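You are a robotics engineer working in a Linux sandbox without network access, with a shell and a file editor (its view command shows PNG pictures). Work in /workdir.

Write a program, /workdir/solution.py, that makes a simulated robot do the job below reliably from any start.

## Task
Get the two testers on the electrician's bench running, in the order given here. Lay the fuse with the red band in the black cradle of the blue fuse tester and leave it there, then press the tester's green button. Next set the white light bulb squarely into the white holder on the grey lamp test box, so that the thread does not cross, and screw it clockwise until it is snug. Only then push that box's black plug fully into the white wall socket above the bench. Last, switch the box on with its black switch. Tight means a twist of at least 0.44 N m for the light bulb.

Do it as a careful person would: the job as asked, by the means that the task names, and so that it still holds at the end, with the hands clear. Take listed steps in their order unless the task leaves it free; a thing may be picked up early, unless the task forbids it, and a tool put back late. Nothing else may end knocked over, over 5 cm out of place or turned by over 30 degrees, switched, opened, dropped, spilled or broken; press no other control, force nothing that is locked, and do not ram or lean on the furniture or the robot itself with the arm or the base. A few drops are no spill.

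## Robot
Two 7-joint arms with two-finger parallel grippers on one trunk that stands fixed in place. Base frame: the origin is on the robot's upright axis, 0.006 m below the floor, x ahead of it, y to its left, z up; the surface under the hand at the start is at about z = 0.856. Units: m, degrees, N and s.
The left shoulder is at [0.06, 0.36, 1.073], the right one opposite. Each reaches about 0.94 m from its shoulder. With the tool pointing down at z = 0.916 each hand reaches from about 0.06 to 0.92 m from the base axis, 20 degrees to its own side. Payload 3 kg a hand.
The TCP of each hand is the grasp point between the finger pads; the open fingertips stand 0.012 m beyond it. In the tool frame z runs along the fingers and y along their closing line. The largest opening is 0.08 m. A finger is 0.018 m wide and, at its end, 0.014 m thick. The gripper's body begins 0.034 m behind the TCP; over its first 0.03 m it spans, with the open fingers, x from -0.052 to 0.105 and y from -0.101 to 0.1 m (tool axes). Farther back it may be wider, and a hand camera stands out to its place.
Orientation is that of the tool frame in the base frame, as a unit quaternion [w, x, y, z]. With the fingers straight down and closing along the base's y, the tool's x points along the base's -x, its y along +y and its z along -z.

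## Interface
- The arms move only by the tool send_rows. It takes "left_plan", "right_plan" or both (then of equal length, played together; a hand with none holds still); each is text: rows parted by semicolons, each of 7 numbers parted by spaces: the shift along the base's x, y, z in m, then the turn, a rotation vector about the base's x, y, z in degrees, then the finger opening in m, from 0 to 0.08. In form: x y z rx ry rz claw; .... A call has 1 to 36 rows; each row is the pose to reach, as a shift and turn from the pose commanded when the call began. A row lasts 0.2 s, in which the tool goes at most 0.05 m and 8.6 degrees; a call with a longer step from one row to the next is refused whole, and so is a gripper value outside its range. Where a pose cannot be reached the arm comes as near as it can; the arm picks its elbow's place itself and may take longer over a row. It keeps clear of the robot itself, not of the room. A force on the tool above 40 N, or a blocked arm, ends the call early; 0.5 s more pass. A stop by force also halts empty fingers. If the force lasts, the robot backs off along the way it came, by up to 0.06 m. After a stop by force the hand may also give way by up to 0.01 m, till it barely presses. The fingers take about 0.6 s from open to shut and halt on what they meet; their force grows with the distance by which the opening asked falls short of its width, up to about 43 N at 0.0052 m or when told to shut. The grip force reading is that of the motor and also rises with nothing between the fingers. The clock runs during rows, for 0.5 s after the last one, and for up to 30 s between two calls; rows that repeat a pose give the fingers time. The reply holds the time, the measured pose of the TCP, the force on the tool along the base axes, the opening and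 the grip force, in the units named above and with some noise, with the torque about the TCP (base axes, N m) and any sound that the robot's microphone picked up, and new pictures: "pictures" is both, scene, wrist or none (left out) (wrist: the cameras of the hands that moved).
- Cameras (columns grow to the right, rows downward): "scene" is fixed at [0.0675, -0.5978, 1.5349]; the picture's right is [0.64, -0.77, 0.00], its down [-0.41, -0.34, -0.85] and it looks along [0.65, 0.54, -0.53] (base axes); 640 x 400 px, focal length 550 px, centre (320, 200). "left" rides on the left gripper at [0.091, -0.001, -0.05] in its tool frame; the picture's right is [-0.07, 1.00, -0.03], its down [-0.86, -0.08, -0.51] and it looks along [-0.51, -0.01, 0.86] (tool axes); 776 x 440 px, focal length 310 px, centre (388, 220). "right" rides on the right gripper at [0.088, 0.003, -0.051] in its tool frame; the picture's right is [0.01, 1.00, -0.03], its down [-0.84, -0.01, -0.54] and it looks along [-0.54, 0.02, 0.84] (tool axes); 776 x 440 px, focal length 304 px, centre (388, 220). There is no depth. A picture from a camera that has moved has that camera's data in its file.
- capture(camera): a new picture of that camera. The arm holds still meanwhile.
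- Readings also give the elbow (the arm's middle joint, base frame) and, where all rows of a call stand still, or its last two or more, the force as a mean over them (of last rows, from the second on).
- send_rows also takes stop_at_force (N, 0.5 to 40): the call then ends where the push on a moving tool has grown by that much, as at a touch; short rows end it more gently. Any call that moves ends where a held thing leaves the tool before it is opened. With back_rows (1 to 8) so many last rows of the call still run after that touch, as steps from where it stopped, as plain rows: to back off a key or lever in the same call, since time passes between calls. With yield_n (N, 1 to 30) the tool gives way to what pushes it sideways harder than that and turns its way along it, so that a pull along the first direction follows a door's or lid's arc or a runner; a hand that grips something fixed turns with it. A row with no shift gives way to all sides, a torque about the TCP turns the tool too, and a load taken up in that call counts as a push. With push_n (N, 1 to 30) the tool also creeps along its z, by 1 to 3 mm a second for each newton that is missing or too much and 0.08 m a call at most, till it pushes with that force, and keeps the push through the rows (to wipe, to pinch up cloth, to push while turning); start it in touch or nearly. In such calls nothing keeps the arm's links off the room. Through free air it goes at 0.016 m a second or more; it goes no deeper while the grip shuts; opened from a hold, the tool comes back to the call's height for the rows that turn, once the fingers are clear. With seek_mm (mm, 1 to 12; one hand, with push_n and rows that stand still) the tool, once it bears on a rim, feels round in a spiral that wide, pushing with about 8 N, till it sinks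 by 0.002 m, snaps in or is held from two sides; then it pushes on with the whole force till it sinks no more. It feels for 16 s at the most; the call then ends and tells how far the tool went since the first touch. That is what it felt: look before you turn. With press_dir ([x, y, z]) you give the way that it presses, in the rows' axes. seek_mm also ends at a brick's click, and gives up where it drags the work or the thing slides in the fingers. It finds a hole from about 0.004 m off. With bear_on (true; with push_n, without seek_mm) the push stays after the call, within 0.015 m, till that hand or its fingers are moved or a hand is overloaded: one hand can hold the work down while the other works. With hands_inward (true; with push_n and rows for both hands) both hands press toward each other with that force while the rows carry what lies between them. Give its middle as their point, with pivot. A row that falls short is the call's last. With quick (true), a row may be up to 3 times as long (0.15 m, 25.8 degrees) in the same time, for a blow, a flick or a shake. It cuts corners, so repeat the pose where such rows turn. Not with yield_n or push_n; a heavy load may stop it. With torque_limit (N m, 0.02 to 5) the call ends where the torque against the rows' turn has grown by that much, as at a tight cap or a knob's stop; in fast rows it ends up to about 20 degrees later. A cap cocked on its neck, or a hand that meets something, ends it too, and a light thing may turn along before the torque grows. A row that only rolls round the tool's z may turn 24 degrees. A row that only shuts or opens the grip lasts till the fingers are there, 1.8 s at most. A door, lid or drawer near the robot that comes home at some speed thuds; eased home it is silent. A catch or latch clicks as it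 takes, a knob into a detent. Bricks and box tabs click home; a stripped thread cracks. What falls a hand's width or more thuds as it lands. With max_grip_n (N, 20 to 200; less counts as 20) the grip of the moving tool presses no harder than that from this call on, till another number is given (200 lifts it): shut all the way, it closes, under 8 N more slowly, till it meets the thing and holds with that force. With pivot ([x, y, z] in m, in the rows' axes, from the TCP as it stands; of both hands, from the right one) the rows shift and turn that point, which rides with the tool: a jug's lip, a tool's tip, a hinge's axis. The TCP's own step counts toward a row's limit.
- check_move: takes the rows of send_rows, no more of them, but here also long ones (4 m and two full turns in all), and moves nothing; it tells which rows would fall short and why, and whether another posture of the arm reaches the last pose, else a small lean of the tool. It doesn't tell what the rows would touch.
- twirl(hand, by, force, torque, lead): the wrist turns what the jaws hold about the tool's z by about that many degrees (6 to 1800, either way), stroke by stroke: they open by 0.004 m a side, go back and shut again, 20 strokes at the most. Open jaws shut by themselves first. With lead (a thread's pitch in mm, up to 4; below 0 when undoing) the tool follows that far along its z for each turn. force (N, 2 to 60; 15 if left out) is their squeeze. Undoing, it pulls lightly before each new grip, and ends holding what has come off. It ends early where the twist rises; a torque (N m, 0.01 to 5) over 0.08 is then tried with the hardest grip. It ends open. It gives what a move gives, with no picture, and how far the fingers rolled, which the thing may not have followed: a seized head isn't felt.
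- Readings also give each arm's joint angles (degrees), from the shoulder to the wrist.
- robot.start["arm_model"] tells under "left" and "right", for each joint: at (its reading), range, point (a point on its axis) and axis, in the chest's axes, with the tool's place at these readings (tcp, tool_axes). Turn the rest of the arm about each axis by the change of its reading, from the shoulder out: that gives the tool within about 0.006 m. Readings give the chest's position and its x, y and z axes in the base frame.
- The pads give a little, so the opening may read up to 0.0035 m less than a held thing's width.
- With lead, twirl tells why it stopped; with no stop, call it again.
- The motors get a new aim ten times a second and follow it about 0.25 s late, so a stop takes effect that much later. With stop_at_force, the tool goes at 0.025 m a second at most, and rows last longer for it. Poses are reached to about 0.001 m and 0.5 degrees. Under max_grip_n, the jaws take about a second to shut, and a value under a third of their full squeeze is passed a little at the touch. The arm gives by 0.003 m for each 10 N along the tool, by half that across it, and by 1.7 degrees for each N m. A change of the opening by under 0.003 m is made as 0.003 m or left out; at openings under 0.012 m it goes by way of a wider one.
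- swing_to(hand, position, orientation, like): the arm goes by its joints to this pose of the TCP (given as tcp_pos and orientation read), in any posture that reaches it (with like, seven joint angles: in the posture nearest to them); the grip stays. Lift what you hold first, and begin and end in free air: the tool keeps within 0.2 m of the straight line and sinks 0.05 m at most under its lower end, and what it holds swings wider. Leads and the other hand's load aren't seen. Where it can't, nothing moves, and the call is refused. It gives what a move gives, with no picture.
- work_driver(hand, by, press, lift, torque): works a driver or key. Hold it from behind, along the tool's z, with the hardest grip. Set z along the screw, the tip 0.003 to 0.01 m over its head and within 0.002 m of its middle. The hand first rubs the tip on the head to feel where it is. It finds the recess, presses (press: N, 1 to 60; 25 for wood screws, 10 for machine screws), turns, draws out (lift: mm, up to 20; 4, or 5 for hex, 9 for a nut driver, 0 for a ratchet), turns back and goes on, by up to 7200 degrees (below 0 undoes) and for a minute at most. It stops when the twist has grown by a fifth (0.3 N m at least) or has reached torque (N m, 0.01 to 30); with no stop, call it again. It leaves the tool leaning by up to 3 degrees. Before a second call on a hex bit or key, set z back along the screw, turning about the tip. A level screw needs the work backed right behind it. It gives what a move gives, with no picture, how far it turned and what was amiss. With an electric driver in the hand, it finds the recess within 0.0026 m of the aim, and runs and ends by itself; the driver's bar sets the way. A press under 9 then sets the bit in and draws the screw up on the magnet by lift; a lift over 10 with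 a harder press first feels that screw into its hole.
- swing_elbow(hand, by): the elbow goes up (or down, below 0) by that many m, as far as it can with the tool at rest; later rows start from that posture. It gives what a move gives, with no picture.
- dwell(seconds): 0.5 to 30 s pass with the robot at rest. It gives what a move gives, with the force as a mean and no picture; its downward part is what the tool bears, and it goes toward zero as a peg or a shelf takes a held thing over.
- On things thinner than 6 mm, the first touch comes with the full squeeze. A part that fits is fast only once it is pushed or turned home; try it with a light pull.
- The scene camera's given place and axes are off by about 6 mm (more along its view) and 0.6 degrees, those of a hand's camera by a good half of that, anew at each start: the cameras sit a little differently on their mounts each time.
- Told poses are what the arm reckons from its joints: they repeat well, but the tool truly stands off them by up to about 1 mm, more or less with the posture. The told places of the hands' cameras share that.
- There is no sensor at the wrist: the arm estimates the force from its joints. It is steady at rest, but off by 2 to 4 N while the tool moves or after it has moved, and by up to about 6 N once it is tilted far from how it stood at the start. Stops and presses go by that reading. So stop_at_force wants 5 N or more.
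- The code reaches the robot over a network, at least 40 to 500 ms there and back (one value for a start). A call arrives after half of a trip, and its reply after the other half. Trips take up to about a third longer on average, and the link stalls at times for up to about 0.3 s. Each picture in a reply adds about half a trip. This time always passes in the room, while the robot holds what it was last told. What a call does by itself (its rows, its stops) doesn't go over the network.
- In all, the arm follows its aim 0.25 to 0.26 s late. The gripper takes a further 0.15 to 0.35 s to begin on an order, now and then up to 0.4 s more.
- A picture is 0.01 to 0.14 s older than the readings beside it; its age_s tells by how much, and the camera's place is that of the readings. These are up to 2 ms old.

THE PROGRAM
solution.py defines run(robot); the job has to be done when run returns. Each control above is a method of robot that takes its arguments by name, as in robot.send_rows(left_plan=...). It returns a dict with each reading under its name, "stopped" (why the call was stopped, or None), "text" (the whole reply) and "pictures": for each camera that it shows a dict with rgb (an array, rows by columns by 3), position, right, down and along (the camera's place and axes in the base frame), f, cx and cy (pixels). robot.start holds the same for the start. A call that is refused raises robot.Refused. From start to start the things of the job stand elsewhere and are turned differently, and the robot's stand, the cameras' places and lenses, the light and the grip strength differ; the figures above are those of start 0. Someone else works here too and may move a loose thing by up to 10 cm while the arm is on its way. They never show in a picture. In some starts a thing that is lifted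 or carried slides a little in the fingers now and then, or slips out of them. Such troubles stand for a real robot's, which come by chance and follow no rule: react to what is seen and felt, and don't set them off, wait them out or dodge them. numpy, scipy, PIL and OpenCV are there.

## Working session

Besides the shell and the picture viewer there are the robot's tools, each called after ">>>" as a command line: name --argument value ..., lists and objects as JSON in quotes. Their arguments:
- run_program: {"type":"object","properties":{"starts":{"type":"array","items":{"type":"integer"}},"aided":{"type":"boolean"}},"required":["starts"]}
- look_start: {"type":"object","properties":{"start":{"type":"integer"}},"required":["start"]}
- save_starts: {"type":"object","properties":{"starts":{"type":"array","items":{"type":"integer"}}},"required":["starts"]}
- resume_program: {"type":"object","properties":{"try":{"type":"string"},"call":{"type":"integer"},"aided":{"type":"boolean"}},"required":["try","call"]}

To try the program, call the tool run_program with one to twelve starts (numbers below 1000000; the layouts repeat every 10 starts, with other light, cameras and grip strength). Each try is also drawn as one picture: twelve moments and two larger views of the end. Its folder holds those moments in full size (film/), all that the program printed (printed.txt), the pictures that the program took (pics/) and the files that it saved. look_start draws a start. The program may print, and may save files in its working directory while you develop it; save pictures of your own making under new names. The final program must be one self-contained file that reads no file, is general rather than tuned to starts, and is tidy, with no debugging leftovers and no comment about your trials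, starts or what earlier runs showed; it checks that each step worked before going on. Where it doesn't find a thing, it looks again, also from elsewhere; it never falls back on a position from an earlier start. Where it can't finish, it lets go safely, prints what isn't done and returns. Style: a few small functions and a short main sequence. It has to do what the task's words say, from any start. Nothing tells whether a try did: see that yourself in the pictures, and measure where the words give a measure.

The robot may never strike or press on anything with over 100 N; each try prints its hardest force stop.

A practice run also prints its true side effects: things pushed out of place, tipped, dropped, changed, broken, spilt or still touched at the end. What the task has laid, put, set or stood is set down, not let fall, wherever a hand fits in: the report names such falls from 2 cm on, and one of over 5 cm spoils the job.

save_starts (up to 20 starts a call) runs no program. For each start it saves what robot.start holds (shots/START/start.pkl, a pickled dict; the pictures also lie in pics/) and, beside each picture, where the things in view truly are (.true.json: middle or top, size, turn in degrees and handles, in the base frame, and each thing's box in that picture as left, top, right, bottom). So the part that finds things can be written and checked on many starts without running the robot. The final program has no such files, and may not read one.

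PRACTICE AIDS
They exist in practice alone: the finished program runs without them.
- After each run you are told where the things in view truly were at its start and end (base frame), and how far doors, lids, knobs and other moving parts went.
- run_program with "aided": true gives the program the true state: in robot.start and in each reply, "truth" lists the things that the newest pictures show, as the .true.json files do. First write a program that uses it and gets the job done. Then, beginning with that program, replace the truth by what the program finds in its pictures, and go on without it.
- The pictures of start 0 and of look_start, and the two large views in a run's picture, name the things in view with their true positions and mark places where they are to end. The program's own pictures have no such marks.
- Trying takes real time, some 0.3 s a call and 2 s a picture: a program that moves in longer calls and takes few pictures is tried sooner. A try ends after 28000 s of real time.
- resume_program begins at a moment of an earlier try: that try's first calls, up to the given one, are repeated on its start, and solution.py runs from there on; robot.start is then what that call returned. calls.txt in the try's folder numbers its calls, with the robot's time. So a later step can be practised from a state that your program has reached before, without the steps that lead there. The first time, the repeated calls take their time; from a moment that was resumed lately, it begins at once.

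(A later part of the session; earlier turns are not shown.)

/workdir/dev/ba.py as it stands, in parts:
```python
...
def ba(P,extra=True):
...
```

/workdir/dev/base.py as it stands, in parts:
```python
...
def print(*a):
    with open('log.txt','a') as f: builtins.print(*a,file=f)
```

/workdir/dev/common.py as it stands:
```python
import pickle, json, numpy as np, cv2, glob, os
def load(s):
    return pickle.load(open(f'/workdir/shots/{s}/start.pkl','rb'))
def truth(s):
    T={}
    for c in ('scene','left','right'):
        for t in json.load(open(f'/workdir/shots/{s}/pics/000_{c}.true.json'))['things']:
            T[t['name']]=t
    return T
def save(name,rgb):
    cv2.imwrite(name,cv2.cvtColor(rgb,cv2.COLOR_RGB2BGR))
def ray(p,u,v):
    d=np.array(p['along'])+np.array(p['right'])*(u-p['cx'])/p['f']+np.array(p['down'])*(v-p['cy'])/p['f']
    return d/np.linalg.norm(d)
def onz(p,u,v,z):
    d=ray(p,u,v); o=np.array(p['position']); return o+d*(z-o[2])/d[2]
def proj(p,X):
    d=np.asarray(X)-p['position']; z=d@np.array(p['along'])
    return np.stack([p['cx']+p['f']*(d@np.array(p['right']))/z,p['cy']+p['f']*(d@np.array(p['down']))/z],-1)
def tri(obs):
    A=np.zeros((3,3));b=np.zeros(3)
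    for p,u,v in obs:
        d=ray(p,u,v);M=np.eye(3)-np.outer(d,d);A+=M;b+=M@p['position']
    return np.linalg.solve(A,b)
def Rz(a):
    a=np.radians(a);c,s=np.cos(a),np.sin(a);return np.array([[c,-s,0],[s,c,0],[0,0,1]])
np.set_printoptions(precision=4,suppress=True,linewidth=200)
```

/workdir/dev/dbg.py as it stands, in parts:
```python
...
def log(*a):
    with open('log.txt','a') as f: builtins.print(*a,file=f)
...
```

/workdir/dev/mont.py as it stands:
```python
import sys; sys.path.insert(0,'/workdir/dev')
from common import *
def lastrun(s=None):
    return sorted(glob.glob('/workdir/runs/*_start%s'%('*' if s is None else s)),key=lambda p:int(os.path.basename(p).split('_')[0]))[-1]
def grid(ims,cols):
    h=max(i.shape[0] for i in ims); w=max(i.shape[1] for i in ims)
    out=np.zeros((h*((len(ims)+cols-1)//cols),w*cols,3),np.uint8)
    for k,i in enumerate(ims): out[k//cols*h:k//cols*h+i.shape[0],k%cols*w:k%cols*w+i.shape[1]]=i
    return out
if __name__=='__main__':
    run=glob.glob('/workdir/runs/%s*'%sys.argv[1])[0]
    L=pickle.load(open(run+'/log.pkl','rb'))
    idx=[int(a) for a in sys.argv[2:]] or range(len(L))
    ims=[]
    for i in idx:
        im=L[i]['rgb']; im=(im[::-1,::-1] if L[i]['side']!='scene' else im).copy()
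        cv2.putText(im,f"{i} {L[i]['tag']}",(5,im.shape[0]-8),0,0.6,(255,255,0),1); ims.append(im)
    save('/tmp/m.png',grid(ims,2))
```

>>> run_program --starts '[0,1,2,3,5,6,7,8,9,14]' --aided true

```text
start 0: the program ran to its end; ended at 100 s after 83 calls; force stops 0; side effects: none; picture: runs/015_start0/film.png
truly, at the start (base frame, m): red fuse middle [0.609, 0.108, 0.865], turned 1.0 degrees; fuse cradle top [0.451, 0.264, 0.898], turned -84.0 degrees; fuse test button middle [0.54, 0.228, 0.902], slid to -0.0 (shut 0.0, open 0.004); lamp test box middle [0.749, -0.134, 0.904], turned 7.0 degrees; lamp test box plug middle [0.777, -0.368, 0.878], turned 152.0 degrees; lamp test box socket middle [0.96, -0.334, 1.026], turned -83.0 degrees; lamp test switch middle [0.808, -0.21, 0.885], turned to -0.0 degrees (shut 0.0, open 50.0); caps drawer middle [0.811, 0.152, 1.313], slid to 0.0251 (shut 0.0, open 0.128); buttons drawer middle [0.798, 0.251, 1.248], slid to 0.0253 (shut 0.0, open 0.128); couplers drawer middle [0.835, 0.155, 1.248], slid to 0.0 (shut 0.0, open 0.128); spares drawer middle [0.848, 0.056, 1.313], slid to -0.0 (shut 0.0, open 0.128); bushes drawer middle [0.848, 0.056, 1.248], slid to 0.0 (shut 0.0, open 0.128); tails drawer middle [0.823, 0.254, 1.313], slid to 0.0 (shut 0.0, open 0.128); markers drawer middle [0.872, -0.143, 1.248], slid to -0.0 (shut 0.0, open 0.128); lock rings drawer middle [0.86, -0.044, 1.248], slid to 0.0 (shut 0.0, open 0.128); labels drawer middle [0.811, 0.353, 1.248], slid to -0.0 (shut 0.0, open 0.128)
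truly, at the end (base frame, m): red fuse middle [0.609, 0.108, 0.865], turned 1.0 degrees; fuse cradle top [0.451, 0.264, 0.898], turned -84.0 degrees; fuse test button middle [0.54, 0.228, 0.902], slid to -0.0 (shut 0.0, open 0.004); lamp test box middle [0.749, -0.134, 0.904], turned 7.0 degrees; lamp test box plug middle [0.777, -0.368, 0.878], turned 152.0 degrees; lamp test box socket middle [0.96, -0.334, 1.026], turned -83.0 degrees; lamp test switch middle [0.808, -0.21, 0.885], turned to -0.0 degrees (shut 0.0, open 50.0); fuse tester middle [0.491, 0.268, 0.882], turned -84.0 degrees; double socket plate middle [0.457, -0.293, 0.87], turned -82.0 degrees; voltage pen middle [0.443, 0.477, 0.865], turned -73.0 degrees; double socket plate middle [0.458, -0.292, 0.861], turned -85.0 degrees; cable connector middle [0.517, -0.523, 0.866], turned 7.0 degrees; cable connector middle [0.499, -0.569, 0.866], turned 106.0 degrees; cable connector middle [0.557, -0.52, 0.866], turned -52.0 degrees; cable connector middle [0.546, -0.558, 0.866], turned 74.0 degrees; connectors bin middle [0.562, -0.564, 0.891], turned -83.0 degrees
truly, parts that move: fuse test button slides from 0 (shut) to 4 (open) mm: -0 at the start, -0 to -0 on the way, -0 at the end; lamp test switch turns from 0 (shut) to 50 (open) degrees: -0 at the start, -0 to -0 on the way, -0 at the end; caps drawer slides from 0 (shut) to 128 (open) mm: 25.1 at the start, 25.1 to 25.1 on the way, 25.1 at the end; buttons drawer slides from 0 (shut) to 128 (open) mm: 25.3 at the start, 25.3 to 25.3 on the way, 25.3 at the end; couplers drawer slides from 0 (shut) to 128 (open) mm: 0 at the start, 0 to 0 on the way, 0 at the end; spares drawer slides from 0 (shut) to 128 (open) mm: -0 at the start, -0 to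 -0 on the way, -0 at the end; bushes drawer slides from 0 (shut) to 128 (open) mm: 0 at the start, 0 to 0 on the way, 0 at the end; tails drawer slides from 0 (shut) to 128 (open) mm: 0 at the start, 0 to 0 on the way, 0 at the end

start 1: the program ran to its end; ended at 109 s after 93 calls; force stops 0; side effects: none; picture: runs/015_start1/film.png
truly, at the start (base frame, m): red fuse middle [0.589, 0.087, 0.861], turned 59.0 degrees; fuse cradle top [0.456, 0.269, 0.893], turned -94.0 degrees; fuse test button middle [0.538, 0.218, 0.897], slid to -0.0 (shut 0.0, open 0.004); lamp test box middle [0.752, -0.11, 0.899], turned -107.0 degrees; lamp test box plug middle [0.82, -0.34, 0.873], turned -61.0 degrees; lamp test box socket middle [0.857, -0.409, 1.022], turned -92.0 degrees; lamp test switch middle [0.659, -0.135, 0.881], turned to -0.0 degrees (shut 0.0, open 50.0); caps drawer middle [0.809, 0.093, 1.309], slid to -0.0 (shut 0.0, open 0.128); bushes packet middle [0.763, -0.006, 1.242], turned -96.0 degrees; tails drawer middle [0.812, 0.193, 1.309], slid to 0.0 (shut 0.0, open 0.128); couplers drawer middle [0.809, 0.093, 1.244], slid to -0.0 (shut 0.0, open 0.128); blanks drawer middle [0.809, 0.093, 1.374], slid to 0.0 (shut 0.0, open 0.128); tails packet middle [0.815, 0.193, 1.307], turned -92.0 degrees; buttons drawer middle [0.812, 0.193, 1.244], slid to 0.0 (shut 0.0, open 0.128); chocs drawer middle [0.812, 0.193, 1.374], slid to 0.0 (shut 0.0, open 0.128); bushes drawer middle [0.78, -0.006, 1.244], slid to 0.0254 (shut 0.0, open 0.128)
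truly, at the end (base frame, m): red fuse middle [0.589, 0.087, 0.861], turned 59.0 degrees; fuse cradle top [0.456, 0.269, 0.893], turned -94.0 degrees; fuse test button middle [0.538, 0.218, 0.897], slid to -0.0 (shut 0.0, open 0.004); lamp test box middle [0.752, -0.11, 0.899], turned -107.0 degrees; lamp test box plug middle [0.82, -0.34, 0.873], turned -61.0 degrees; lamp test box socket middle [0.857, -0.409, 1.022], turned -92.0 degrees; lamp test switch middle [0.659, -0.135, 0.881], turned to -0.0 degrees (shut 0.0, open 50.0); cable connector middle [0.39, -0.527, 0.862], turned -2.0 degrees; double socket plate middle [0.361, -0.288, 0.865], turned -90.0 degrees; cable connector middle [0.43, -0.531, 0.862], turned -61.0 degrees; fuse tester middle [0.496, 0.266, 0.878], turned -94.0 degrees; connectors bin middle [0.428, -0.575, 0.887], turned -92.0 degrees; double socket plate middle [0.362, -0.287, 0.856], turned -93.0 degrees; cable connector middle [0.365, -0.571, 0.862], turned 97.0 degrees; double socket plate middle [0.466, -0.295, 0.865], turned -90.0 degrees; cable connector middle [0.413, -0.567, 0.862], turned 65.0 degrees
truly, parts that move: fuse test button slides from 0 (shut) to 4 (open) mm: -0 at the start, -0 to -0 on the way, -0 at the end; lamp test switch turns from 0 (shut) to 50 (open) degrees: -0 at the start, -0 to -0 on the way, -0 at the end; caps drawer slides from 0 (shut) to 128 (open) mm: -0 at the start, -0 to -0 on the way, -0 at the end; tails drawer slides from 0 (shut) to 128 (open) mm: 0 at the start, 0 to 0 on the way, 0 at the end; couplers drawer slides from 0 (shut) to 128 (open) mm: -0 at the start, -0 to -0 on the way, -0 at the end; blanks drawer slides from 0 (shut) to 128 (open) mm: 0 at the start, 0 to 0 on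 the way, 0 at the end; buttons drawer slides from 0 (shut) to 128 (open) mm: 0 at the start, 0 to 0 on the way, 0 at the end; chocs drawer slides from 0 (shut) to 128 (open) mm: 0 at the start, 0 to 0 on the way, 0 at the end

start 2: the program ran to its end; ended at 104 s after 89 calls; force stops 0; side effects: none; picture: runs/015_start2/film.png
truly, at the start (base frame, m): red fuse middle [0.366, 0.012, 0.857], turned -167.0 degrees; fuse cradle top [0.525, 0.158, 0.89], turned -90.0 degrees; fuse test button middle [0.61, 0.112, 0.894], slid to -0.0 (shut 0.0, open 0.004); lamp test box middle [0.674, -0.438, 0.896], turned -178.0 degrees; lamp test box plug middle [0.743, -0.711, 0.87], turned -141.0 degrees; lamp test box socket middle [0.872, -0.539, 1.018], turned -96.0 degrees; lamp test switch middle [0.621, -0.357, 0.878], turned to -0.0 degrees (shut 0.0, open 50.0); bushes packet middle [0.806, -0.131, 1.238], turned -100.0 degrees; couplers drawer middle [0.833, -0.033, 1.241], slid to 0.0253 (shut 0.0, open 0.128); bushes drawer middle [0.823, -0.132, 1.241], slid to 0.025 (shut 0.0, open 0.128); pins drawer middle [0.823, -0.132, 1.371], slid to 0.0254 (shut 0.0, open 0.128); caps drawer middle [0.858, -0.035, 1.306], slid to -0.0 (shut 0.0, open 0.128); blanks drawer middle [0.858, -0.035, 1.371], slid to 0.0 (shut 0.0, open 0.128); spares drawer middle [0.848, -0.135, 1.306], slid to -0.0 (shut 0.0, open 0.128); tails drawer middle [0.869, 0.064, 1.306], slid to 0.0 (shut 0.0, open 0.128); buttons drawer middle [0.869, 0.064, 1.241], slid to 0.0 (shut 0.0, open 0.128)
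truly, at the end (base frame, m): red fuse middle [0.366, 0.012, 0.857], turned -167.0 degrees; fuse cradle top [0.525, 0.158, 0.89], turned -90.0 degrees; fuse test button middle [0.61, 0.112, 0.894], slid to -0.0 (shut 0.0, open 0.004); lamp test box middle [0.674, -0.438, 0.896], turned -178.0 degrees; lamp test box plug middle [0.743, -0.711, 0.87], turned -141.0 degrees; lamp test box socket middle [0.872, -0.539, 1.018], turned -96.0 degrees; lamp test switch middle [0.621, -0.357, 0.878], turned to -0.0 degrees (shut 0.0, open 50.0); double socket plate middle [0.39, -0.389, 0.862], turned -95.0 degrees; double socket plate middle [0.391, -0.388, 0.853], turned -98.0 degrees; double socket plate middle [0.493, -0.395, 0.862], turned -91.0 degrees; double socket plate middle [0.491, -0.394, 0.853], turned -95.0 degrees; single back box middle [0.393, -0.224, 0.866], turned -89.0 degrees; voltage pen middle [0.547, 0.366, 0.857], turned -86.0 degrees; cable connector middle [0.398, -0.626, 0.858], turned -6.0 degrees
truly, parts that move: fuse test button slides from 0 (shut) to 4 (open) mm: -0 at the start, -0 to -0 on the way, -0 at the end; lamp test switch turns from 0 (shut) to 50 (open) degrees: -0 at the start, -0 to -0 on the way, -0 at the end; couplers drawer slides from 0 (shut) to 128 (open) mm: 25.3 at the start, 25.3 to 25.3 on the way, 25.3 at the end; bushes drawer slides from 0 (shut) to 128 (open) mm: 25 at the start, 25 to 25 on the way, 25 at the end; pins drawer slides from 0 (shut) to 128 (open) mm: 25.4 at the start, 25.4 to 25.4 on the way, 25.4 at the end; caps drawer slides from 0 (shut) to 128 (open) mm: -0 at the start, -0 to -0 on the way, -0 at the end; blanks drawer slides from 0 (shut) to 128 (open) mm: 0 at the start, 0 to 0 on the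 way, 0 at the end; spares drawer slides from 0 (shut) to 128 (open) mm: -0 at the start, -0 to -0 on the way, -0 at the end

start 3: the program ran to its end; ended at 123 s after 96 calls; force stops 0; side effects: none; picture: runs/015_start3/film.png
truly, at the start (base frame, m): red fuse middle [0.545, -0.101, 0.864], turned -105.0 degrees; fuse cradle top [0.383, 0.004, 0.896], turned -95.0 degrees; fuse test button middle [0.464, -0.049, 0.9], slid to -0.0 (shut 0.0, open 0.004); lamp test box middle [0.656, -0.464, 0.902], turned -4.0 degrees; lamp test box plug middle [0.735, -0.589, 0.876], turned 113.0 degrees; lamp test box socket middle [0.774, -0.659, 1.025], turned -93.0 degrees; lamp test switch middle [0.7, -0.55, 0.884], turned to -0.0 degrees (shut 0.0, open 50.0); clips drawer middle [0.695, -0.454, 1.442], slid to 0.0253 (shut 0.0, open 0.128); glands drawer middle [0.701, -0.354, 1.442], slid to 0.0254 (shut 0.0, open 0.128); earths drawer middle [0.721, -0.455, 1.377], slid to 0.0 (shut 0.0, open 0.128); saddles drawer middle [0.721, -0.455, 1.312], slid to -0.0 (shut 0.0, open 0.128); studs drawer middle [0.726, -0.355, 1.377], slid to 0.0 (shut 0.0, open 0.128); crimps drawer middle [0.726, -0.355, 1.312], slid to 0.0 (shut 0.0, open 0.128); crimps packet middle [0.729, -0.355, 1.31], turned -93.0 degrees; markers drawer middle [0.721, -0.455, 1.247], slid to -0.0 (shut 0.0, open 0.128); pins drawer middle [0.707, -0.254, 1.377], slid to 0.0252 (shut 0.0, open 0.128)
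truly, at the end (base frame, m): red fuse middle [0.545, -0.101, 0.864], turned -105.0 degrees; fuse cradle top [0.383, 0.004, 0.896], turned -95.0 degrees; fuse test button middle [0.464, -0.049, 0.9], slid to -0.0 (shut 0.0, open 0.004); lamp test box middle [0.656, -0.464, 0.902], turned -4.0 degrees; lamp test box plug middle [0.735, -0.589, 0.876], turned 113.0 degrees; lamp test box socket middle [0.774, -0.659, 1.025], turned -93.0 degrees; lamp test switch middle [0.7, -0.55, 0.884], turned to -0.0 degrees (shut 0.0, open 50.0); markers drawer middle [0.721, -0.455, 1.247], slid to -0.0 (shut 0.0, open 0.128); saddles drawer middle [0.721, -0.455, 1.312], slid to -0.0 (shut 0.0, open 0.128); lock rings drawer middle [0.726, -0.355, 1.247], slid to 0.0 (shut 0.0, open 0.128); markers packet middle [0.734, -0.45, 1.245], turned -80.0 degrees; crimps drawer middle [0.726, -0.355, 1.312], slid to 0.0 (shut 0.0, open 0.128); crimps packet middle [0.729, -0.355, 1.31], turned -93.0 degrees; earths drawer middle [0.721, -0.455, 1.377], slid to 0.0 (shut 0.0, open 0.128); single back box middle [0.38, -0.367, 0.872], turned -88.0 degrees; clips drawer middle [0.695, -0.454, 1.442], slid to 0.0253 (shut 0.0, open 0.128)
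truly, parts that move: fuse test button slides from 0 (shut) to 4 (open) mm: -0 at the start, -0 to -0 on the way, -0 at the end; lamp test switch turns from 0 (shut) to 50 (open) degrees: -0 at the start, -0 to -0 on the way, -0 at the end; clips drawer slides from 0 (shut) to 128 (open) mm: 25.3 at the start, 25.3 to 25.3 on the way, 25.3 at the end; glands drawer slides from 0 (shut) to 128 (open) mm: 25.4 at the start, 25.4 to 25.4 on the way, 25.4 at the end; earths drawer slides from 0 (shut) to 128 (open) mm: 0 at the start, 0 to 0 on the way, 0 at the end; saddles drawer slides from 0 (shut) to 128 (open) mm: -0 at the start, -0 to -0 on the way, -0 at the end; studs drawer slides from 0 (shut) to 128 (open) mm: 0 at the start, 0 to 0 on the way, 0 at the end; crimps drawer slides from 0 (shut) to 128 (open) mm: 0 at the start, 0 to 0 on the way, 0 at the end

start 5: the program ran to its end; ended at 88 s after 84 calls; force stops 0; side effects: none; picture: runs/015_start5/film.png
truly, at the start (base frame, m): red fuse middle [0.367, 0.266, 0.851], turned 153.0 degrees; fuse cradle top [0.466, 0.235, 0.884], turned -95.0 degrees; fuse test button middle [0.547, 0.183, 0.888], slid to -0.0 (shut 0.0, open 0.004); lamp test box middle [0.649, -0.277, 0.89], turned -48.0 degrees; lamp test box plug middle [0.598, -0.545, 0.864], turned 48.0 degrees; lamp test box socket middle [0.835, -0.441, 1.012], turned -94.0 degrees; lamp test switch middle [0.621, -0.369, 0.871], turned to -0.0 degrees (shut 0.0, open 50.0); ties drawer middle [0.773, -0.036, 1.429], slid to 0.0252 (shut 0.0, open 0.128); spares drawer middle [0.798, -0.038, 1.299], slid to -0.0 (shut 0.0, open 0.128); ferrules drawer middle [0.78, 0.064, 1.429], slid to 0.0252 (shut 0.0,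 open 0.128); saddles drawer middle [0.759, -0.235, 1.299], slid to 0.0252 (shut 0.0, open 0.128); pins drawer middle [0.798, -0.038, 1.364], slid to 0.0 (shut 0.0, open 0.128); caps drawer middle [0.805, 0.062, 1.299], slid to -0.0 (shut 0.0, open 0.128); blanks drawer middle [0.805, 0.062, 1.364], slid to 0.0 (shut 0.0, open 0.128); bushes drawer middle [0.798, -0.038, 1.234], slid to 0.0 (shut 0.0, open 0.128); couplers drawer middle [0.805, 0.062, 1.234], slid to -0.0 (shut 0.0, open 0.128)
truly, at the end (base frame, m): red fuse middle [0.367, 0.266, 0.851], turned 153.0 degrees; fuse cradle top [0.466, 0.235, 0.884], turned -95.0 degrees; fuse test button middle [0.547, 0.183, 0.888], slid to -0.0 (shut 0.0, open 0.004); lamp test box middle [0.649, -0.277, 0.89], turned -48.0 degrees; lamp test box plug middle [0.598, -0.545, 0.864], turned 48.0 degrees; lamp test box socket middle [0.835, -0.441, 1.012], turned -94.0 degrees; lamp test switch middle [0.621, -0.369, 0.871], turned to -0.0 degrees (shut 0.0, open 50.0); double socket plate middle [0.348, -0.306, 0.856], turned -93.0 degrees; double socket plate middle [0.446, -0.323, 0.856], turned -93.0 degrees; cable connector middle [0.363, -0.542, 0.852], turned -4.0 degrees; double socket plate middle [0.349, -0.305, 0.847], turned -96.0 degrees; cable connector middle [0.403, -0.548, 0.852], turned -63.0 degrees; double socket plate middle [0.445, -0.321, 0.847], turned -96.0 degrees; connectors bin middle [0.4, -0.591, 0.877], turned -94.0 degrees; links packet middle [0.776, 0.265, 1.297], turned -98.0 degrees; cable connector middle [0.385, -0.582, 0.852], turned 63.0 degrees
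truly, parts that move: fuse test button slides from 0 (shut) to 4 (open) mm: -0 at the start, -0 to -0 on the way, -0 at the end; lamp test switch turns from 0 (shut) to 50 (open) degrees: -0 at the start, -0 to -0 on the way, -0 at the end; ties drawer slides from 0 (shut) to 128 (open) mm: 25.2 at the start, 25.2 to 25.2 on the way, 25.2 at the end; spares drawer slides from 0 (shut) to 128 (open) mm: -0 at the start, -0 to -0 on the way, -0 at the end; ferrules drawer slides from 0 (shut) to 128 (open) mm: 25.2 at the start, 25.2 to 25.2 on the way, 25.2 at the end; saddles drawer slides from 0 (shut) to 128 (open) mm: 25.2 at the start, 25.2 to 25.2 on the way, 25.2 at the end; pins drawer slides from 0 (shut) to 128 (open) mm: 0 at the start, 0 to 0 on the way, 0 at the end; caps drawer slides from 0 (shut) to 128 (open) mm: -0 at the start, -0 to -0 on the way, -0 at the end

start 6: the program ran to its end; ended at 114 s after 89 calls; force stops 0; side effects: none; picture: runs/015_start6/film.png
truly, at the start (base frame, m): red fuse middle [0.531, 0.064, 0.861], turned 69.0 degrees; fuse cradle top [0.406, 0.227, 0.894], turned -95.0 degrees; fuse test button middle [0.486, 0.174, 0.898], slid to -0.0 (shut 0.0, open 0.004); lamp test box middle [0.674, -0.305, 0.9], turned 0.0 degrees; lamp test box plug middle [0.707, -0.44, 0.874], turned -90.0 degrees; lamp test box socket middle [0.8, -0.43, 1.023], turned -92.0 degrees; lamp test switch middle [0.724, -0.387, 0.882], turned to -0.0 degrees (shut 0.0, open 50.0); pipe clip middle [0.665, -0.225, 1.439], turned 93.0 degrees; saddles drawer middle [0.717, -0.227, 1.31], slid to 0.0254 (shut 0.0, open 0.128); clips drawer middle [0.717, -0.227, 1.44], slid to 0.0251 (shut 0.0, open 0.128);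 earths drawer middle [0.742, -0.228, 1.375], slid to 0.0 (shut 0.0, open 0.128); pins packet middle [0.732, -0.028, 1.373], turned -96.0 degrees; markers drawer middle [0.742, -0.228, 1.245], slid to -0.0 (shut 0.0, open 0.128); spares drawer middle [0.749, -0.028, 1.31], slid to -0.0 (shut 0.0, open 0.128); ties packet middle [0.732, -0.028, 1.438], turned -96.0 degrees; pins drawer middle [0.749, -0.028, 1.375], slid to 0.0 (shut 0.0, open 0.128)
truly, at the end (base frame, m): red fuse middle [0.531, 0.064, 0.861], turned 69.0 degrees; fuse cradle top [0.406, 0.227, 0.894], turned -95.0 degrees; fuse test button middle [0.486, 0.174, 0.898], slid to -0.0 (shut 0.0, open 0.004); lamp test box middle [0.674, -0.305, 0.9], turned 0.0 degrees; lamp test box plug middle [0.707, -0.44, 0.874], turned -90.0 degrees; lamp test box socket middle [0.8, -0.43, 1.023], turned -92.0 degrees; lamp test switch middle [0.724, -0.387, 0.882], turned to -0.0 degrees (shut 0.0, open 50.0); links packet middle [0.717, 0.273, 1.308], turned -96.0 degrees; links drawer middle [0.735, 0.272, 1.31], slid to 0.0252 (shut 0.0, open 0.128); double socket plate middle [0.409, -0.316, 0.866], turned -90.0 degrees; double socket plate middle [0.309, -0.312, 0.866], turned -91.0 degrees; voltage pen middle [0.415, 0.452, 0.862], turned -82.0 degrees; pipe clip middle [0.665, -0.225, 1.439], turned 93.0 degrees; cable connector middle [0.332, -0.548, 0.863], turned -2.0 degrees; labels drawer middle [0.76, 0.272, 1.245], slid to -0.0 (shut 0.0, open 0.128); cable connector middle [0.373, -0.552, 0.863], turned -61.0 degrees
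truly, parts that move: fuse test button slides from 0 (shut) to 4 (open) mm: -0 at the start, -0 to -0 on the way, -0 at the end; lamp test switch turns from 0 (shut) to 50 (open) degrees: -0 at the start, -0 to -0 on the way, -0 at the end; saddles drawer slides from 0 (shut) to 128 (open) mm: 25.4 at the start, 25.4 to 25.4 on the way, 25.4 at the end; clips drawer slides from 0 (shut) to 128 (open) mm: 25.1 at the start, 25.1 to 25.1 on the way, 25.1 at the end; earths drawer slides from 0 (shut) to 128 (open) mm: 0 at the start, 0 to 0 on the way, 0 at the end; markers drawer slides from 0 (shut) to 128 (open) mm: -0 at the start, -0 to -0 on the way, -0 at the end; spares drawer slides from 0 (shut) to 128 (open) mm: -0 at the start, -0 to -0 on the way, -0 at the end; pins drawer slides from 0 (shut) to 128 (open) mm: 0 at the start, 0 to 0 on the way, 0 at the end

start 7: the program ran to its end; ended at 124 s after 98 calls; force stops 0; side effects: none; picture: runs/015_start7/film.png
truly, at the start (base frame, m): red fuse middle [0.395, 0.271, 0.851], turned 54.0 degrees; fuse cradle top [0.497, 0.288, 0.883], turned -86.0 degrees; fuse test button middle [0.585, 0.249, 0.887], slid to -0.0 (shut 0.0, open 0.004); lamp test box middle [0.842, -0.09, 0.889], turned -117.0 degrees; lamp test box plug middle [0.917, -0.258, 0.865], turned -13.0 degrees; lamp test box socket middle [0.963, -0.324, 1.012], turned -85.0 degrees; lamp test switch middle [0.746, -0.098, 0.871], turned to -0.0 degrees (shut 0.0, open 50.0); links packet middle [0.801, 0.366, 1.297], turned -89.0 degrees; lugs packet middle [0.801, 0.366, 1.362], turned -89.0 degrees; links drawer middle [0.818, 0.367, 1.299], slid to 0.0251 (shut 0.0, open 0.128); lugs drawer middle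 [0.818, 0.367, 1.364], slid to 0.0251 (shut 0.0, open 0.128); grommets packet middle [0.801, 0.366, 1.427], turned -89.0 degrees; tails drawer middle [0.851, 0.269, 1.299], slid to 0.0 (shut 0.0, open 0.128); chocs drawer middle [0.851, 0.269, 1.364], slid to 0.0 (shut 0.0, open 0.128); buttons drawer middle [0.851, 0.269, 1.234], slid to 0.0 (shut 0.0, open 0.128); grommets drawer middle [0.818, 0.367, 1.429], slid to 0.0252 (shut 0.0, open 0.128)
truly, at the end (base frame, m): red fuse middle [0.395, 0.271, 0.851], turned 54.0 degrees; fuse cradle top [0.497, 0.288, 0.883], turned -86.0 degrees; fuse test button middle [0.585, 0.249, 0.887], slid to -0.0 (shut 0.0, open 0.004); lamp test box middle [0.842, -0.09, 0.889], turned -117.0 degrees; lamp test box plug middle [0.917, -0.258, 0.865], turned -13.0 degrees; lamp test box socket middle [0.963, -0.324, 1.012], turned -85.0 degrees; lamp test switch middle [0.746, -0.098, 0.871], turned to -0.0 degrees (shut 0.0, open 50.0); fuse tester middle [0.537, 0.291, 0.868], turned -86.0 degrees; cable connector middle [0.512, -0.494, 0.852], turned 5.0 degrees; cable connector middle [0.492, -0.539, 0.852], turned 103.0 degrees; double socket plate middle [0.461, -0.262, 0.855], turned -84.0 degrees; links packet middle [0.801, 0.366, 1.297], turned -89.0 degrees; double socket plate middle [0.462, -0.261, 0.846], turned -88.0 degrees; voltage pen middle [0.48, 0.509, 0.851], turned -75.0 degrees; cable connector middle [0.552, -0.493, 0.852], turned -54.0 degrees
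truly, parts that move: fuse test button slides from 0 (shut) to 4 (open) mm: -0 at the start, -0 to -0 on the way, -0 at the end; lamp test switch turns from 0 (shut) to 50 (open) degrees: -0 at the start, -0 to -0 on the way, -0 at the end; links drawer slides from 0 (shut) to 128 (open) mm: 25.1 at the start, 25.1 to 25.1 on the way, 25.1 at the end; lugs drawer slides from 0 (shut) to 128 (open) mm: 25.1 at the start, 25.1 to 25.1 on the way, 25.1 at the end; tails drawer slides from 0 (shut) to 128 (open) mm: 0 at the start, 0 to 0 on the way, 0 at the end; chocs drawer slides from 0 (shut) to 128 (open) mm: 0 at the start, 0 to 0 on the way, 0 at the end; buttons drawer slides from 0 (shut) to 128 (open) mm: 0 at the start, 0 to 0 on the way, 0 at the end; grommets drawer slides from 0 (shut) to 128 (open) mm: 25.2 at the start, 25.2 to 25.2 on the way, 25.2 at the end

start 8: the program ran to its end; ended at 107 s after 92 calls; force stops 0; side effects: none; picture: runs/015_start8/film.png
truly, at the start (base frame, m): red fuse middle [0.394, 0.106, 0.864], turned -7.0 degrees; fuse cradle top [0.51, 0.194, 0.897], turned -90.0 degrees; fuse test button middle [0.595, 0.148, 0.901], slid to -0.0 (shut 0.0, open 0.004); lamp test box middle [0.782, -0.413, 0.903], turned 8.0 degrees; lamp test box plug middle [0.891, -0.282, 0.877], turned 113.0 degrees; lamp test box socket middle [0.922, -0.467, 1.025], turned -92.0 degrees; pins drawer middle [0.846, -0.064, 1.377], slid to 0.0253 (shut 0.0, open 0.128); couplers drawer middle [0.85, 0.036, 1.247], slid to 0.0251 (shut 0.0, open 0.128)
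truly, at the end (base frame, m): red fuse middle [0.394, 0.106, 0.864], turned -7.0 degrees; fuse cradle top [0.51, 0.194, 0.897], turned -90.0 degrees; fuse test button middle [0.595, 0.148, 0.901], slid to -0.0 (shut 0.0, open 0.004); lamp test box middle [0.782, -0.413, 0.903], turned 8.0 degrees; lamp test box plug middle [0.891, -0.282, 0.877], turned 113.0 degrees; lamp test box socket middle [0.922, -0.467, 1.025], turned -92.0 degrees; double socket plate middle [0.429, -0.349, 0.869], turned -93.0 degrees; double socket plate middle [0.43, -0.348, 0.86], turned -96.0 degrees; double socket plate middle [0.531, -0.353, 0.869], turned -90.0 degrees; cable connector middle [0.454, -0.585, 0.865], turned -2.0 degrees; double socket plate middle [0.529, -0.351, 0.86], turned -94.0 degrees; voltage pen middle [0.537, 0.414, 0.864], turned -82.0 degrees; cable connector middle [0.495, -0.589, 0.865], turned -61.0 degrees; cable connector middle [0.43, -0.628, 0.865], turned 97.0 degrees
truly, parts that move: fuse test button slides from 0 (shut) to 4 (open) mm: -0 at the start, -0 to -0 on the way, -0 at the end; pins drawer slides from 0 (shut) to 128 (open) mm: 25.3 at the start, 25.3 to 25.3 on the way, 25.3 at the end; couplers drawer slides from 0 (shut) to 128 (open) mm: 25.1 at the start, 25.1 to 25.1 on the way, 25.1 at the end; lugs drawer slides from 0 (shut) to 128 (open) mm: 25.2 at the start, 25.2 to 25.2 on the way, 25.2 at the end; buttons drawer slides from 0 (shut) to 128 (open) mm: 0 at the start, 0 to 0 on the way, 0 at the end; tails drawer slides from 0 (shut) to 128 (open) mm: 0 at the start, 0 to 0 on the way, 0 at the end; labels drawer slides from 0 (shut) to 128 (open) mm: -0 at the start, -0 to -0 on the way, -0 at the end; markers drawer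 slides from 0 (shut) to 128 (open) mm: 25.4 at the start, 25.4 to 25.4 on the way, 25.4 at the end

start 9: the program ran to its end; ended at 97 s after 87 calls; force stops 0; side effects: none; picture: runs/015_start9/film.png
truly, at the start (base frame, m): red fuse middle [0.49, 0.092, 0.859], turned -26.0 degrees; fuse cradle top [0.342, 0.275, 0.892], turned -83.0 degrees; fuse test button middle [0.432, 0.241, 0.896], slid to -0.0 (shut 0.0, open 0.004); lamp test box middle [0.623, -0.19, 0.898], turned -80.0 degrees; lamp test box plug middle [0.803, -0.444, 0.872], turned 161.0 degrees; lamp test box socket middle [0.847, -0.318, 1.02], turned -84.0 degrees; lamp test switch middle [0.551, -0.253, 0.88], turned to -0.0 degrees (shut 0.0, open 50.0); caps drawer middle [0.702, 0.169, 1.308], slid to 0.0255 (shut 0.0, open 0.128); bushes packet middle [0.696, 0.068, 1.24], turned -88.0 degrees; couplers drawer middle [0.702, 0.169, 1.243], slid to 0.0252 (shut 0.0, open 0.128); blanks drawer middle [0.727, 0.172, 1.373], slid to 0.0 (shut 0.0, open 0.128); bushes drawer middle [0.713, 0.07, 1.243], slid to 0.0251 (shut 0.0, open 0.128); pins drawer middle [0.738, 0.073, 1.373], slid to 0.0 (shut 0.0, open 0.128); spares drawer middle [0.738, 0.073, 1.308], slid to -0.0 (shut 0.0, open 0.128); couplers packet middle [0.724, 0.172, 1.24], turned -80.0 degrees; buttons drawer middle [0.691, 0.269, 1.243], slid to 0.025 (shut 0.0, open 0.128)
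truly, at the end (base frame, m): red fuse middle [0.49, 0.092, 0.859], turned -26.0 degrees; fuse cradle top [0.342, 0.275, 0.892], turned -83.0 degrees; fuse test button middle [0.432, 0.241, 0.896], slid to -0.0 (shut 0.0, open 0.004); lamp test box middle [0.623, -0.19, 0.898], turned -80.0 degrees; lamp test box plug middle [0.803, -0.444, 0.872], turned 161.0 degrees; lamp test box socket middle [0.847, -0.318, 1.02], turned -84.0 degrees; lamp test switch middle [0.551, -0.253, 0.88], turned to -0.0 degrees (shut 0.0, open 50.0); labels packet middle [0.663, 0.366, 1.24], turned -88.0 degrees; labels drawer middle [0.68, 0.368, 1.243], slid to 0.025 (shut 0.0, open 0.128); lugs drawer middle [0.68, 0.368, 1.373], slid to 0.0252 (shut 0.0, open 0.128); buttons drawer middle [0.691, 0.269, 1.243], slid to 0.025 (shut 0.0, open 0.128); buttons packet middle [0.694, 0.269, 1.24], turned -84.0 degrees; links drawer middle [0.705, 0.371, 1.308], slid to -0.0 (shut 0.0, open 0.128); tails drawer middle [0.716, 0.271, 1.308], slid to 0.0 (shut 0.0, open 0.128); chocs drawer middle [0.716, 0.271, 1.373], slid to 0.0 (shut 0.0, open 0.128); fuse tester middle [0.381, 0.28, 0.876], turned -83.0 degrees
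truly, parts that move: fuse test button slides from 0 (shut) to 4 (open) mm: -0 at the start, -0 to -0 on the way, -0 at the end; lamp test switch turns from 0 (shut) to 50 (open) degrees: -0 at the start, -0 to -0 on the way, -0 at the end; caps drawer slides from 0 (shut) to 128 (open) mm: 25.5 at the start, 25.5 to 25.5 on the way, 25.5 at the end; couplers drawer slides from 0 (shut) to 128 (open) mm: 25.2 at the start, 25.2 to 25.2 on the way, 25.2 at the end; blanks drawer slides from 0 (shut) to 128 (open) mm: 0 at the start, 0 to 0 on the way, 0 at the end; bushes drawer slides from 0 (shut) to 128 (open) mm: 25.1 at the start, 25.1 to 25.1 on the way, 25.1 at the end; pins drawer slides from 0 (shut) to 128 (open) mm: 0 at the start, 0 to 0 on the way, 0 at the end; spares drawer slides from 0 (shut) to 128 (open) mm: -0 at the start, -0 to -0 on the way, -0 at the end

start 14: the program ran to its end; ended at 123 s after 89 calls; force stops 0; side effects: none; picture: runs/015_start14/film.png
truly, at the start (base frame, m): red fuse middle [0.36, 0.072, 0.866], turned -133.0 degrees; fuse cradle top [0.43, 0.266, 0.898], turned -85.0 degrees; fuse test button middle [0.518, 0.228, 0.902], slid to -0.0 (shut 0.0, open 0.004); lamp test box middle [0.789, -0.036, 0.904], turned -136.0 degrees; lamp test box plug middle [0.873, -0.272, 0.877], turned 19.0 degrees; lamp test box socket middle [0.914, -0.331, 1.027], turned -85.0 degrees; lamp test switch middle [0.696, -0.011, 0.886], turned to -0.0 degrees (shut 0.0, open 50.0); buttons drawer middle [0.772, 0.259, 1.249], slid to 0.0254 (shut 0.0, open 0.128); sleeving drawer middle [0.772, 0.259, 1.444], slid to 0.0254 (shut 0.0, open 0.128); sleeving packet middle [0.775, 0.259, 1.442], turned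 -85.0 degrees; buttons packet middle [0.775, 0.259, 1.247], turned -85.0 degrees; pins packet middle [0.772, 0.058, 1.377], turned -89.0 degrees; tails drawer middle [0.797, 0.261, 1.314], slid to 0.0 (shut 0.0, open 0.128); chocs drawer middle [0.797, 0.261, 1.379], slid to 0.0 (shut 0.0, open 0.128); saddles drawer middle [0.807, -0.139, 1.314], slid to 0.0253 (shut 0.0, open 0.128); caps drawer middle [0.806, 0.162, 1.314], slid to -0.0 (shut 0.0, open 0.128)
truly, at the end (base frame, m): red fuse middle [0.36, 0.072, 0.866], turned -133.0 degrees; fuse cradle top [0.43, 0.266, 0.898], turned -85.0 degrees; fuse test button middle [0.518, 0.228, 0.902], slid to -0.0 (shut 0.0, open 0.004); lamp test box middle [0.789, -0.036, 0.904], turned -136.0 degrees; lamp test box plug middle [0.873, -0.272, 0.877], turned 19.0 degrees; lamp test box socket middle [0.914, -0.331, 1.027], turned -85.0 degrees; lamp test switch middle [0.696, -0.011, 0.886], turned to -0.0 degrees (shut 0.0, open 50.0); fuse tester middle [0.47, 0.27, 0.883], turned -85.0 degrees; cable connector middle [0.465, -0.504, 0.867], turned 5.0 degrees; double socket plate middle [0.405, -0.272, 0.87], turned -80.0 degrees; labels packet middle [0.771, 0.36, 1.247], turned -89.0 degrees; cable connector middle [0.446, -0.55, 0.867], turned 104.0 degrees; links packet middle [0.771, 0.36, 1.312], turned -89.0 degrees; voltage pen middle [0.424, 0.497, 0.866], turned -75.0 degrees; cable connector middle [0.505, -0.503, 0.867], turned -54.0 degrees; double socket plate middle [0.406, -0.27, 0.861], turned -83.0 degrees
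truly, parts that move: fuse test button slides from 0 (shut) to 4 (open) mm: -0 at the start, -0 to -0 on the way, -0 at the end; lamp test switch turns from 0 (shut) to 50 (open) degrees: -0 at the start, -0 to -0 on the way, -0 at the end; buttons drawer slides from 0 (shut) to 128 (open) mm: 25.4 at the start, 25.4 to 25.4 on the way, 25.4 at the end; sleeving drawer slides from 0 (shut) to 128 (open) mm: 25.4 at the start, 25.4 to 25.4 on the way, 25.4 at the end; tails drawer slides from 0 (shut) to 128 (open) mm: 0 at the start, 0 to 0 on the way, 0 at the end; chocs drawer slides from 0 (shut) to 128 (open) mm: 0 at the start, 0 to 0 on the way, 0 at the end; saddles drawer slides from 0 (shut) to 128 (open) mm: 25.3 at the start, 25.3 to 25.3 on the way, 25.3 at the end; caps drawer slides from 0 (shut) to 128 (open) mm: -0 at the start, -0 to -0 on the way, -0 at the end
```

```bash
cd /workdir; grep -H "FAILED\|no truth\|cpu" runs/015*/log.txt | cut -c6-; python3 - <<'E'
import sys; sys.path.insert(0,'dev')
from ba import *
for d in sorted(glob.glob('runs/015*')):
    L=pickle.load(open(d+'/log.pkl','rb'))
    out={}
    for side in('left','right'):
        P=[p for p in L if p['side']==side]
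        x,s,g,n,m=ba(P,False); y,s2,g2,_,_=ba([p for p in P if 'survey' in p['tag']],False)
        print(d[9:],side[0],x.round(2),g,'d',(y-x).round(2),g2)
        out[side]=x
    pickle.dump(out,open(d+'/err.pkl','wb'))
E
```

```text
015_start0/log.txt:FAILED lamp test box socket -35 the right arm finds no clear way
015_start0/log.txt:cpu 4 pictures 36
015_start1/log.txt:cpu 3 pictures 37
015_start14/log.txt:FAILED lamp test box plug 0 the right arm finds no clear way
015_start14/log.txt:cpu 4 pictures 36
015_start2/log.txt:cpu 3 pictures 37
015_start3/log.txt:cpu 3 pictures 37
015_start5/log.txt:cpu 3 pictures 37
015_start6/log.txt:cpu 3 pictures 37
015_start7/log.txt:FAILED lamp test box socket 0 the right arm finds no clear way
015_start7/log.txt:FAILED lamp test box socket 35 the right arm finds no clear way
015_start7/log.txt:cpu 7 pictures 35
015_start8/log.txt:cpu 3 pictures 37
015_start9/log.txt:cpu 3 pictures 37
start0 l [-0.14  2.79  3.27 -0.04 -0.01  0.08] 1616 d [-0.08 -2.32 -2.13 -0.37  0.01 -0.  ] 464
start0 r [-0.16  0.26  4.32 -0.29 -0.1  -0.11] 1047 d [ 0.    0.02 -0.01  0.02 -0.01  0.03] 295
start1 l [-1.38  0.65 -2.89 -0.41 -0.07  0.27] 1508 d [-0.4  -0.03  0.09  0.01  0.09 -0.07] 437
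start1 r [ 0.63  2.58 -1.71 -0.38 -0.25 -0.11] 1122 d [ 0.15 -0.38 -0.46 -0.07 -0.02 -0.  ] 291
start14 l [ 2.27 -1.31  3.99  0.37 -0.06  0.02] 1448 d [-1.34 -0.83  0.8  -0.1   0.24  0.01] 491
start14 r [-1.87  1.67 -2.87  0.01  0.1  -0.5 ] 849 d [ 0.35 -0.19 -0.06  0.07 -0.1   0.15] 170
start2 l [ 0.12 -0.13  3.12  0.33 -0.17 -0.18] 1287 d [ 0.24  0.72  0.33  0.11 -0.06  0.03] 376
start2 r [ 3.77  0.08  5.    0.09 -0.13 -0.08] 853 d [-0.34 -0.1   0.06 -0.03  0.06 -0.02] 254
start3 l [ 0.83  5.36  3.84 -0.45  0.51 -0.25] 1246 d [-1.36 -6.8  -0.07 -1.16  0.38 -0.38] 321
start3 r [ 1.03 -1.14  0.93  0.14  0.1  -0.14] 614 d [-0.2   0.66 -0.24  0.1   0.03 -0.02] 184
start5 l [-2.    1.99 -0.71  0.19 -0.25 -0.24] 1409 d [-0.26 -0.1   0.43 -0.01  0.03  0.06] 381
start5 r [ 3.24  0.12  5.37  0.17  0.02 -0.05] 683 d [ 0.05  1.08 -0.13  0.17  0.01 -0.03] 196
start6 l [-3.54  0.49  5.04 -0.31 -0.05 -0.22] 1301 d [ 2.44 -3.03 -0.82 -0.55 -0.4   0.08] 353
start6 r [-0.06  1.13  4.96 -0.23  0.2   0.14] 634 d [-0.61 -0.37  0.11 -0.07  0.12 -0.06] 207
start7 l [ 0.3   0.69  1.92 -0.1   0.05  0.4 ] 1416 d [ 0.15  0.02 -0.05 -0.03 -0.03 -0.02] 425
start7 r [-0.22  0.13  3.2  -0.28  0.3  -0.08] 1050 d [-0.05 -0.21  3.02  0.04  0.01  0.11] 296
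start8 l [-3.91  1.99 -0.89 -0.05 -0.16 -0.34] 1233 d [ 1.64 -1.43 -1.9  -0.29 -0.24 -0.03] 346
start8 r [ 5.57  1.56  0.35 -0.16 -0.34 -0.07] 863 d [-5.9  -2.46 -2.4  -0.51  1.1  -0.57] 181
start9 l [ 1.97  2.03  3.35 -0.3   0.27  0.03] 1668 d [-2.72  0.06  1.03  0.05  0.49 -0.12] 479
start9 r [-0.59 -1.17 -2.8  -0.14  0.16 -0.38] 802 d [ 0.14 -1.27  0.02 -0.23  0.   -0.06] 243
```

```bash
cd /workdir && python3 - <<'E'
import sys; sys.path.insert(0,'dev')
from mont import *
ims=[]
for d in sorted(glob.glob('runs/015*')):
    L=pickle.load(open(d+'/log.pkl','rb'))
    im=L[4]['rgb'][::-1,::-1].copy(); cv2.putText(im,d[9:],(5,430),0,0.6,(255,255,0),1); ims.append(im)
save('/tmp/m.png',grid(ims,2))
E
```

```text
(no output)
```

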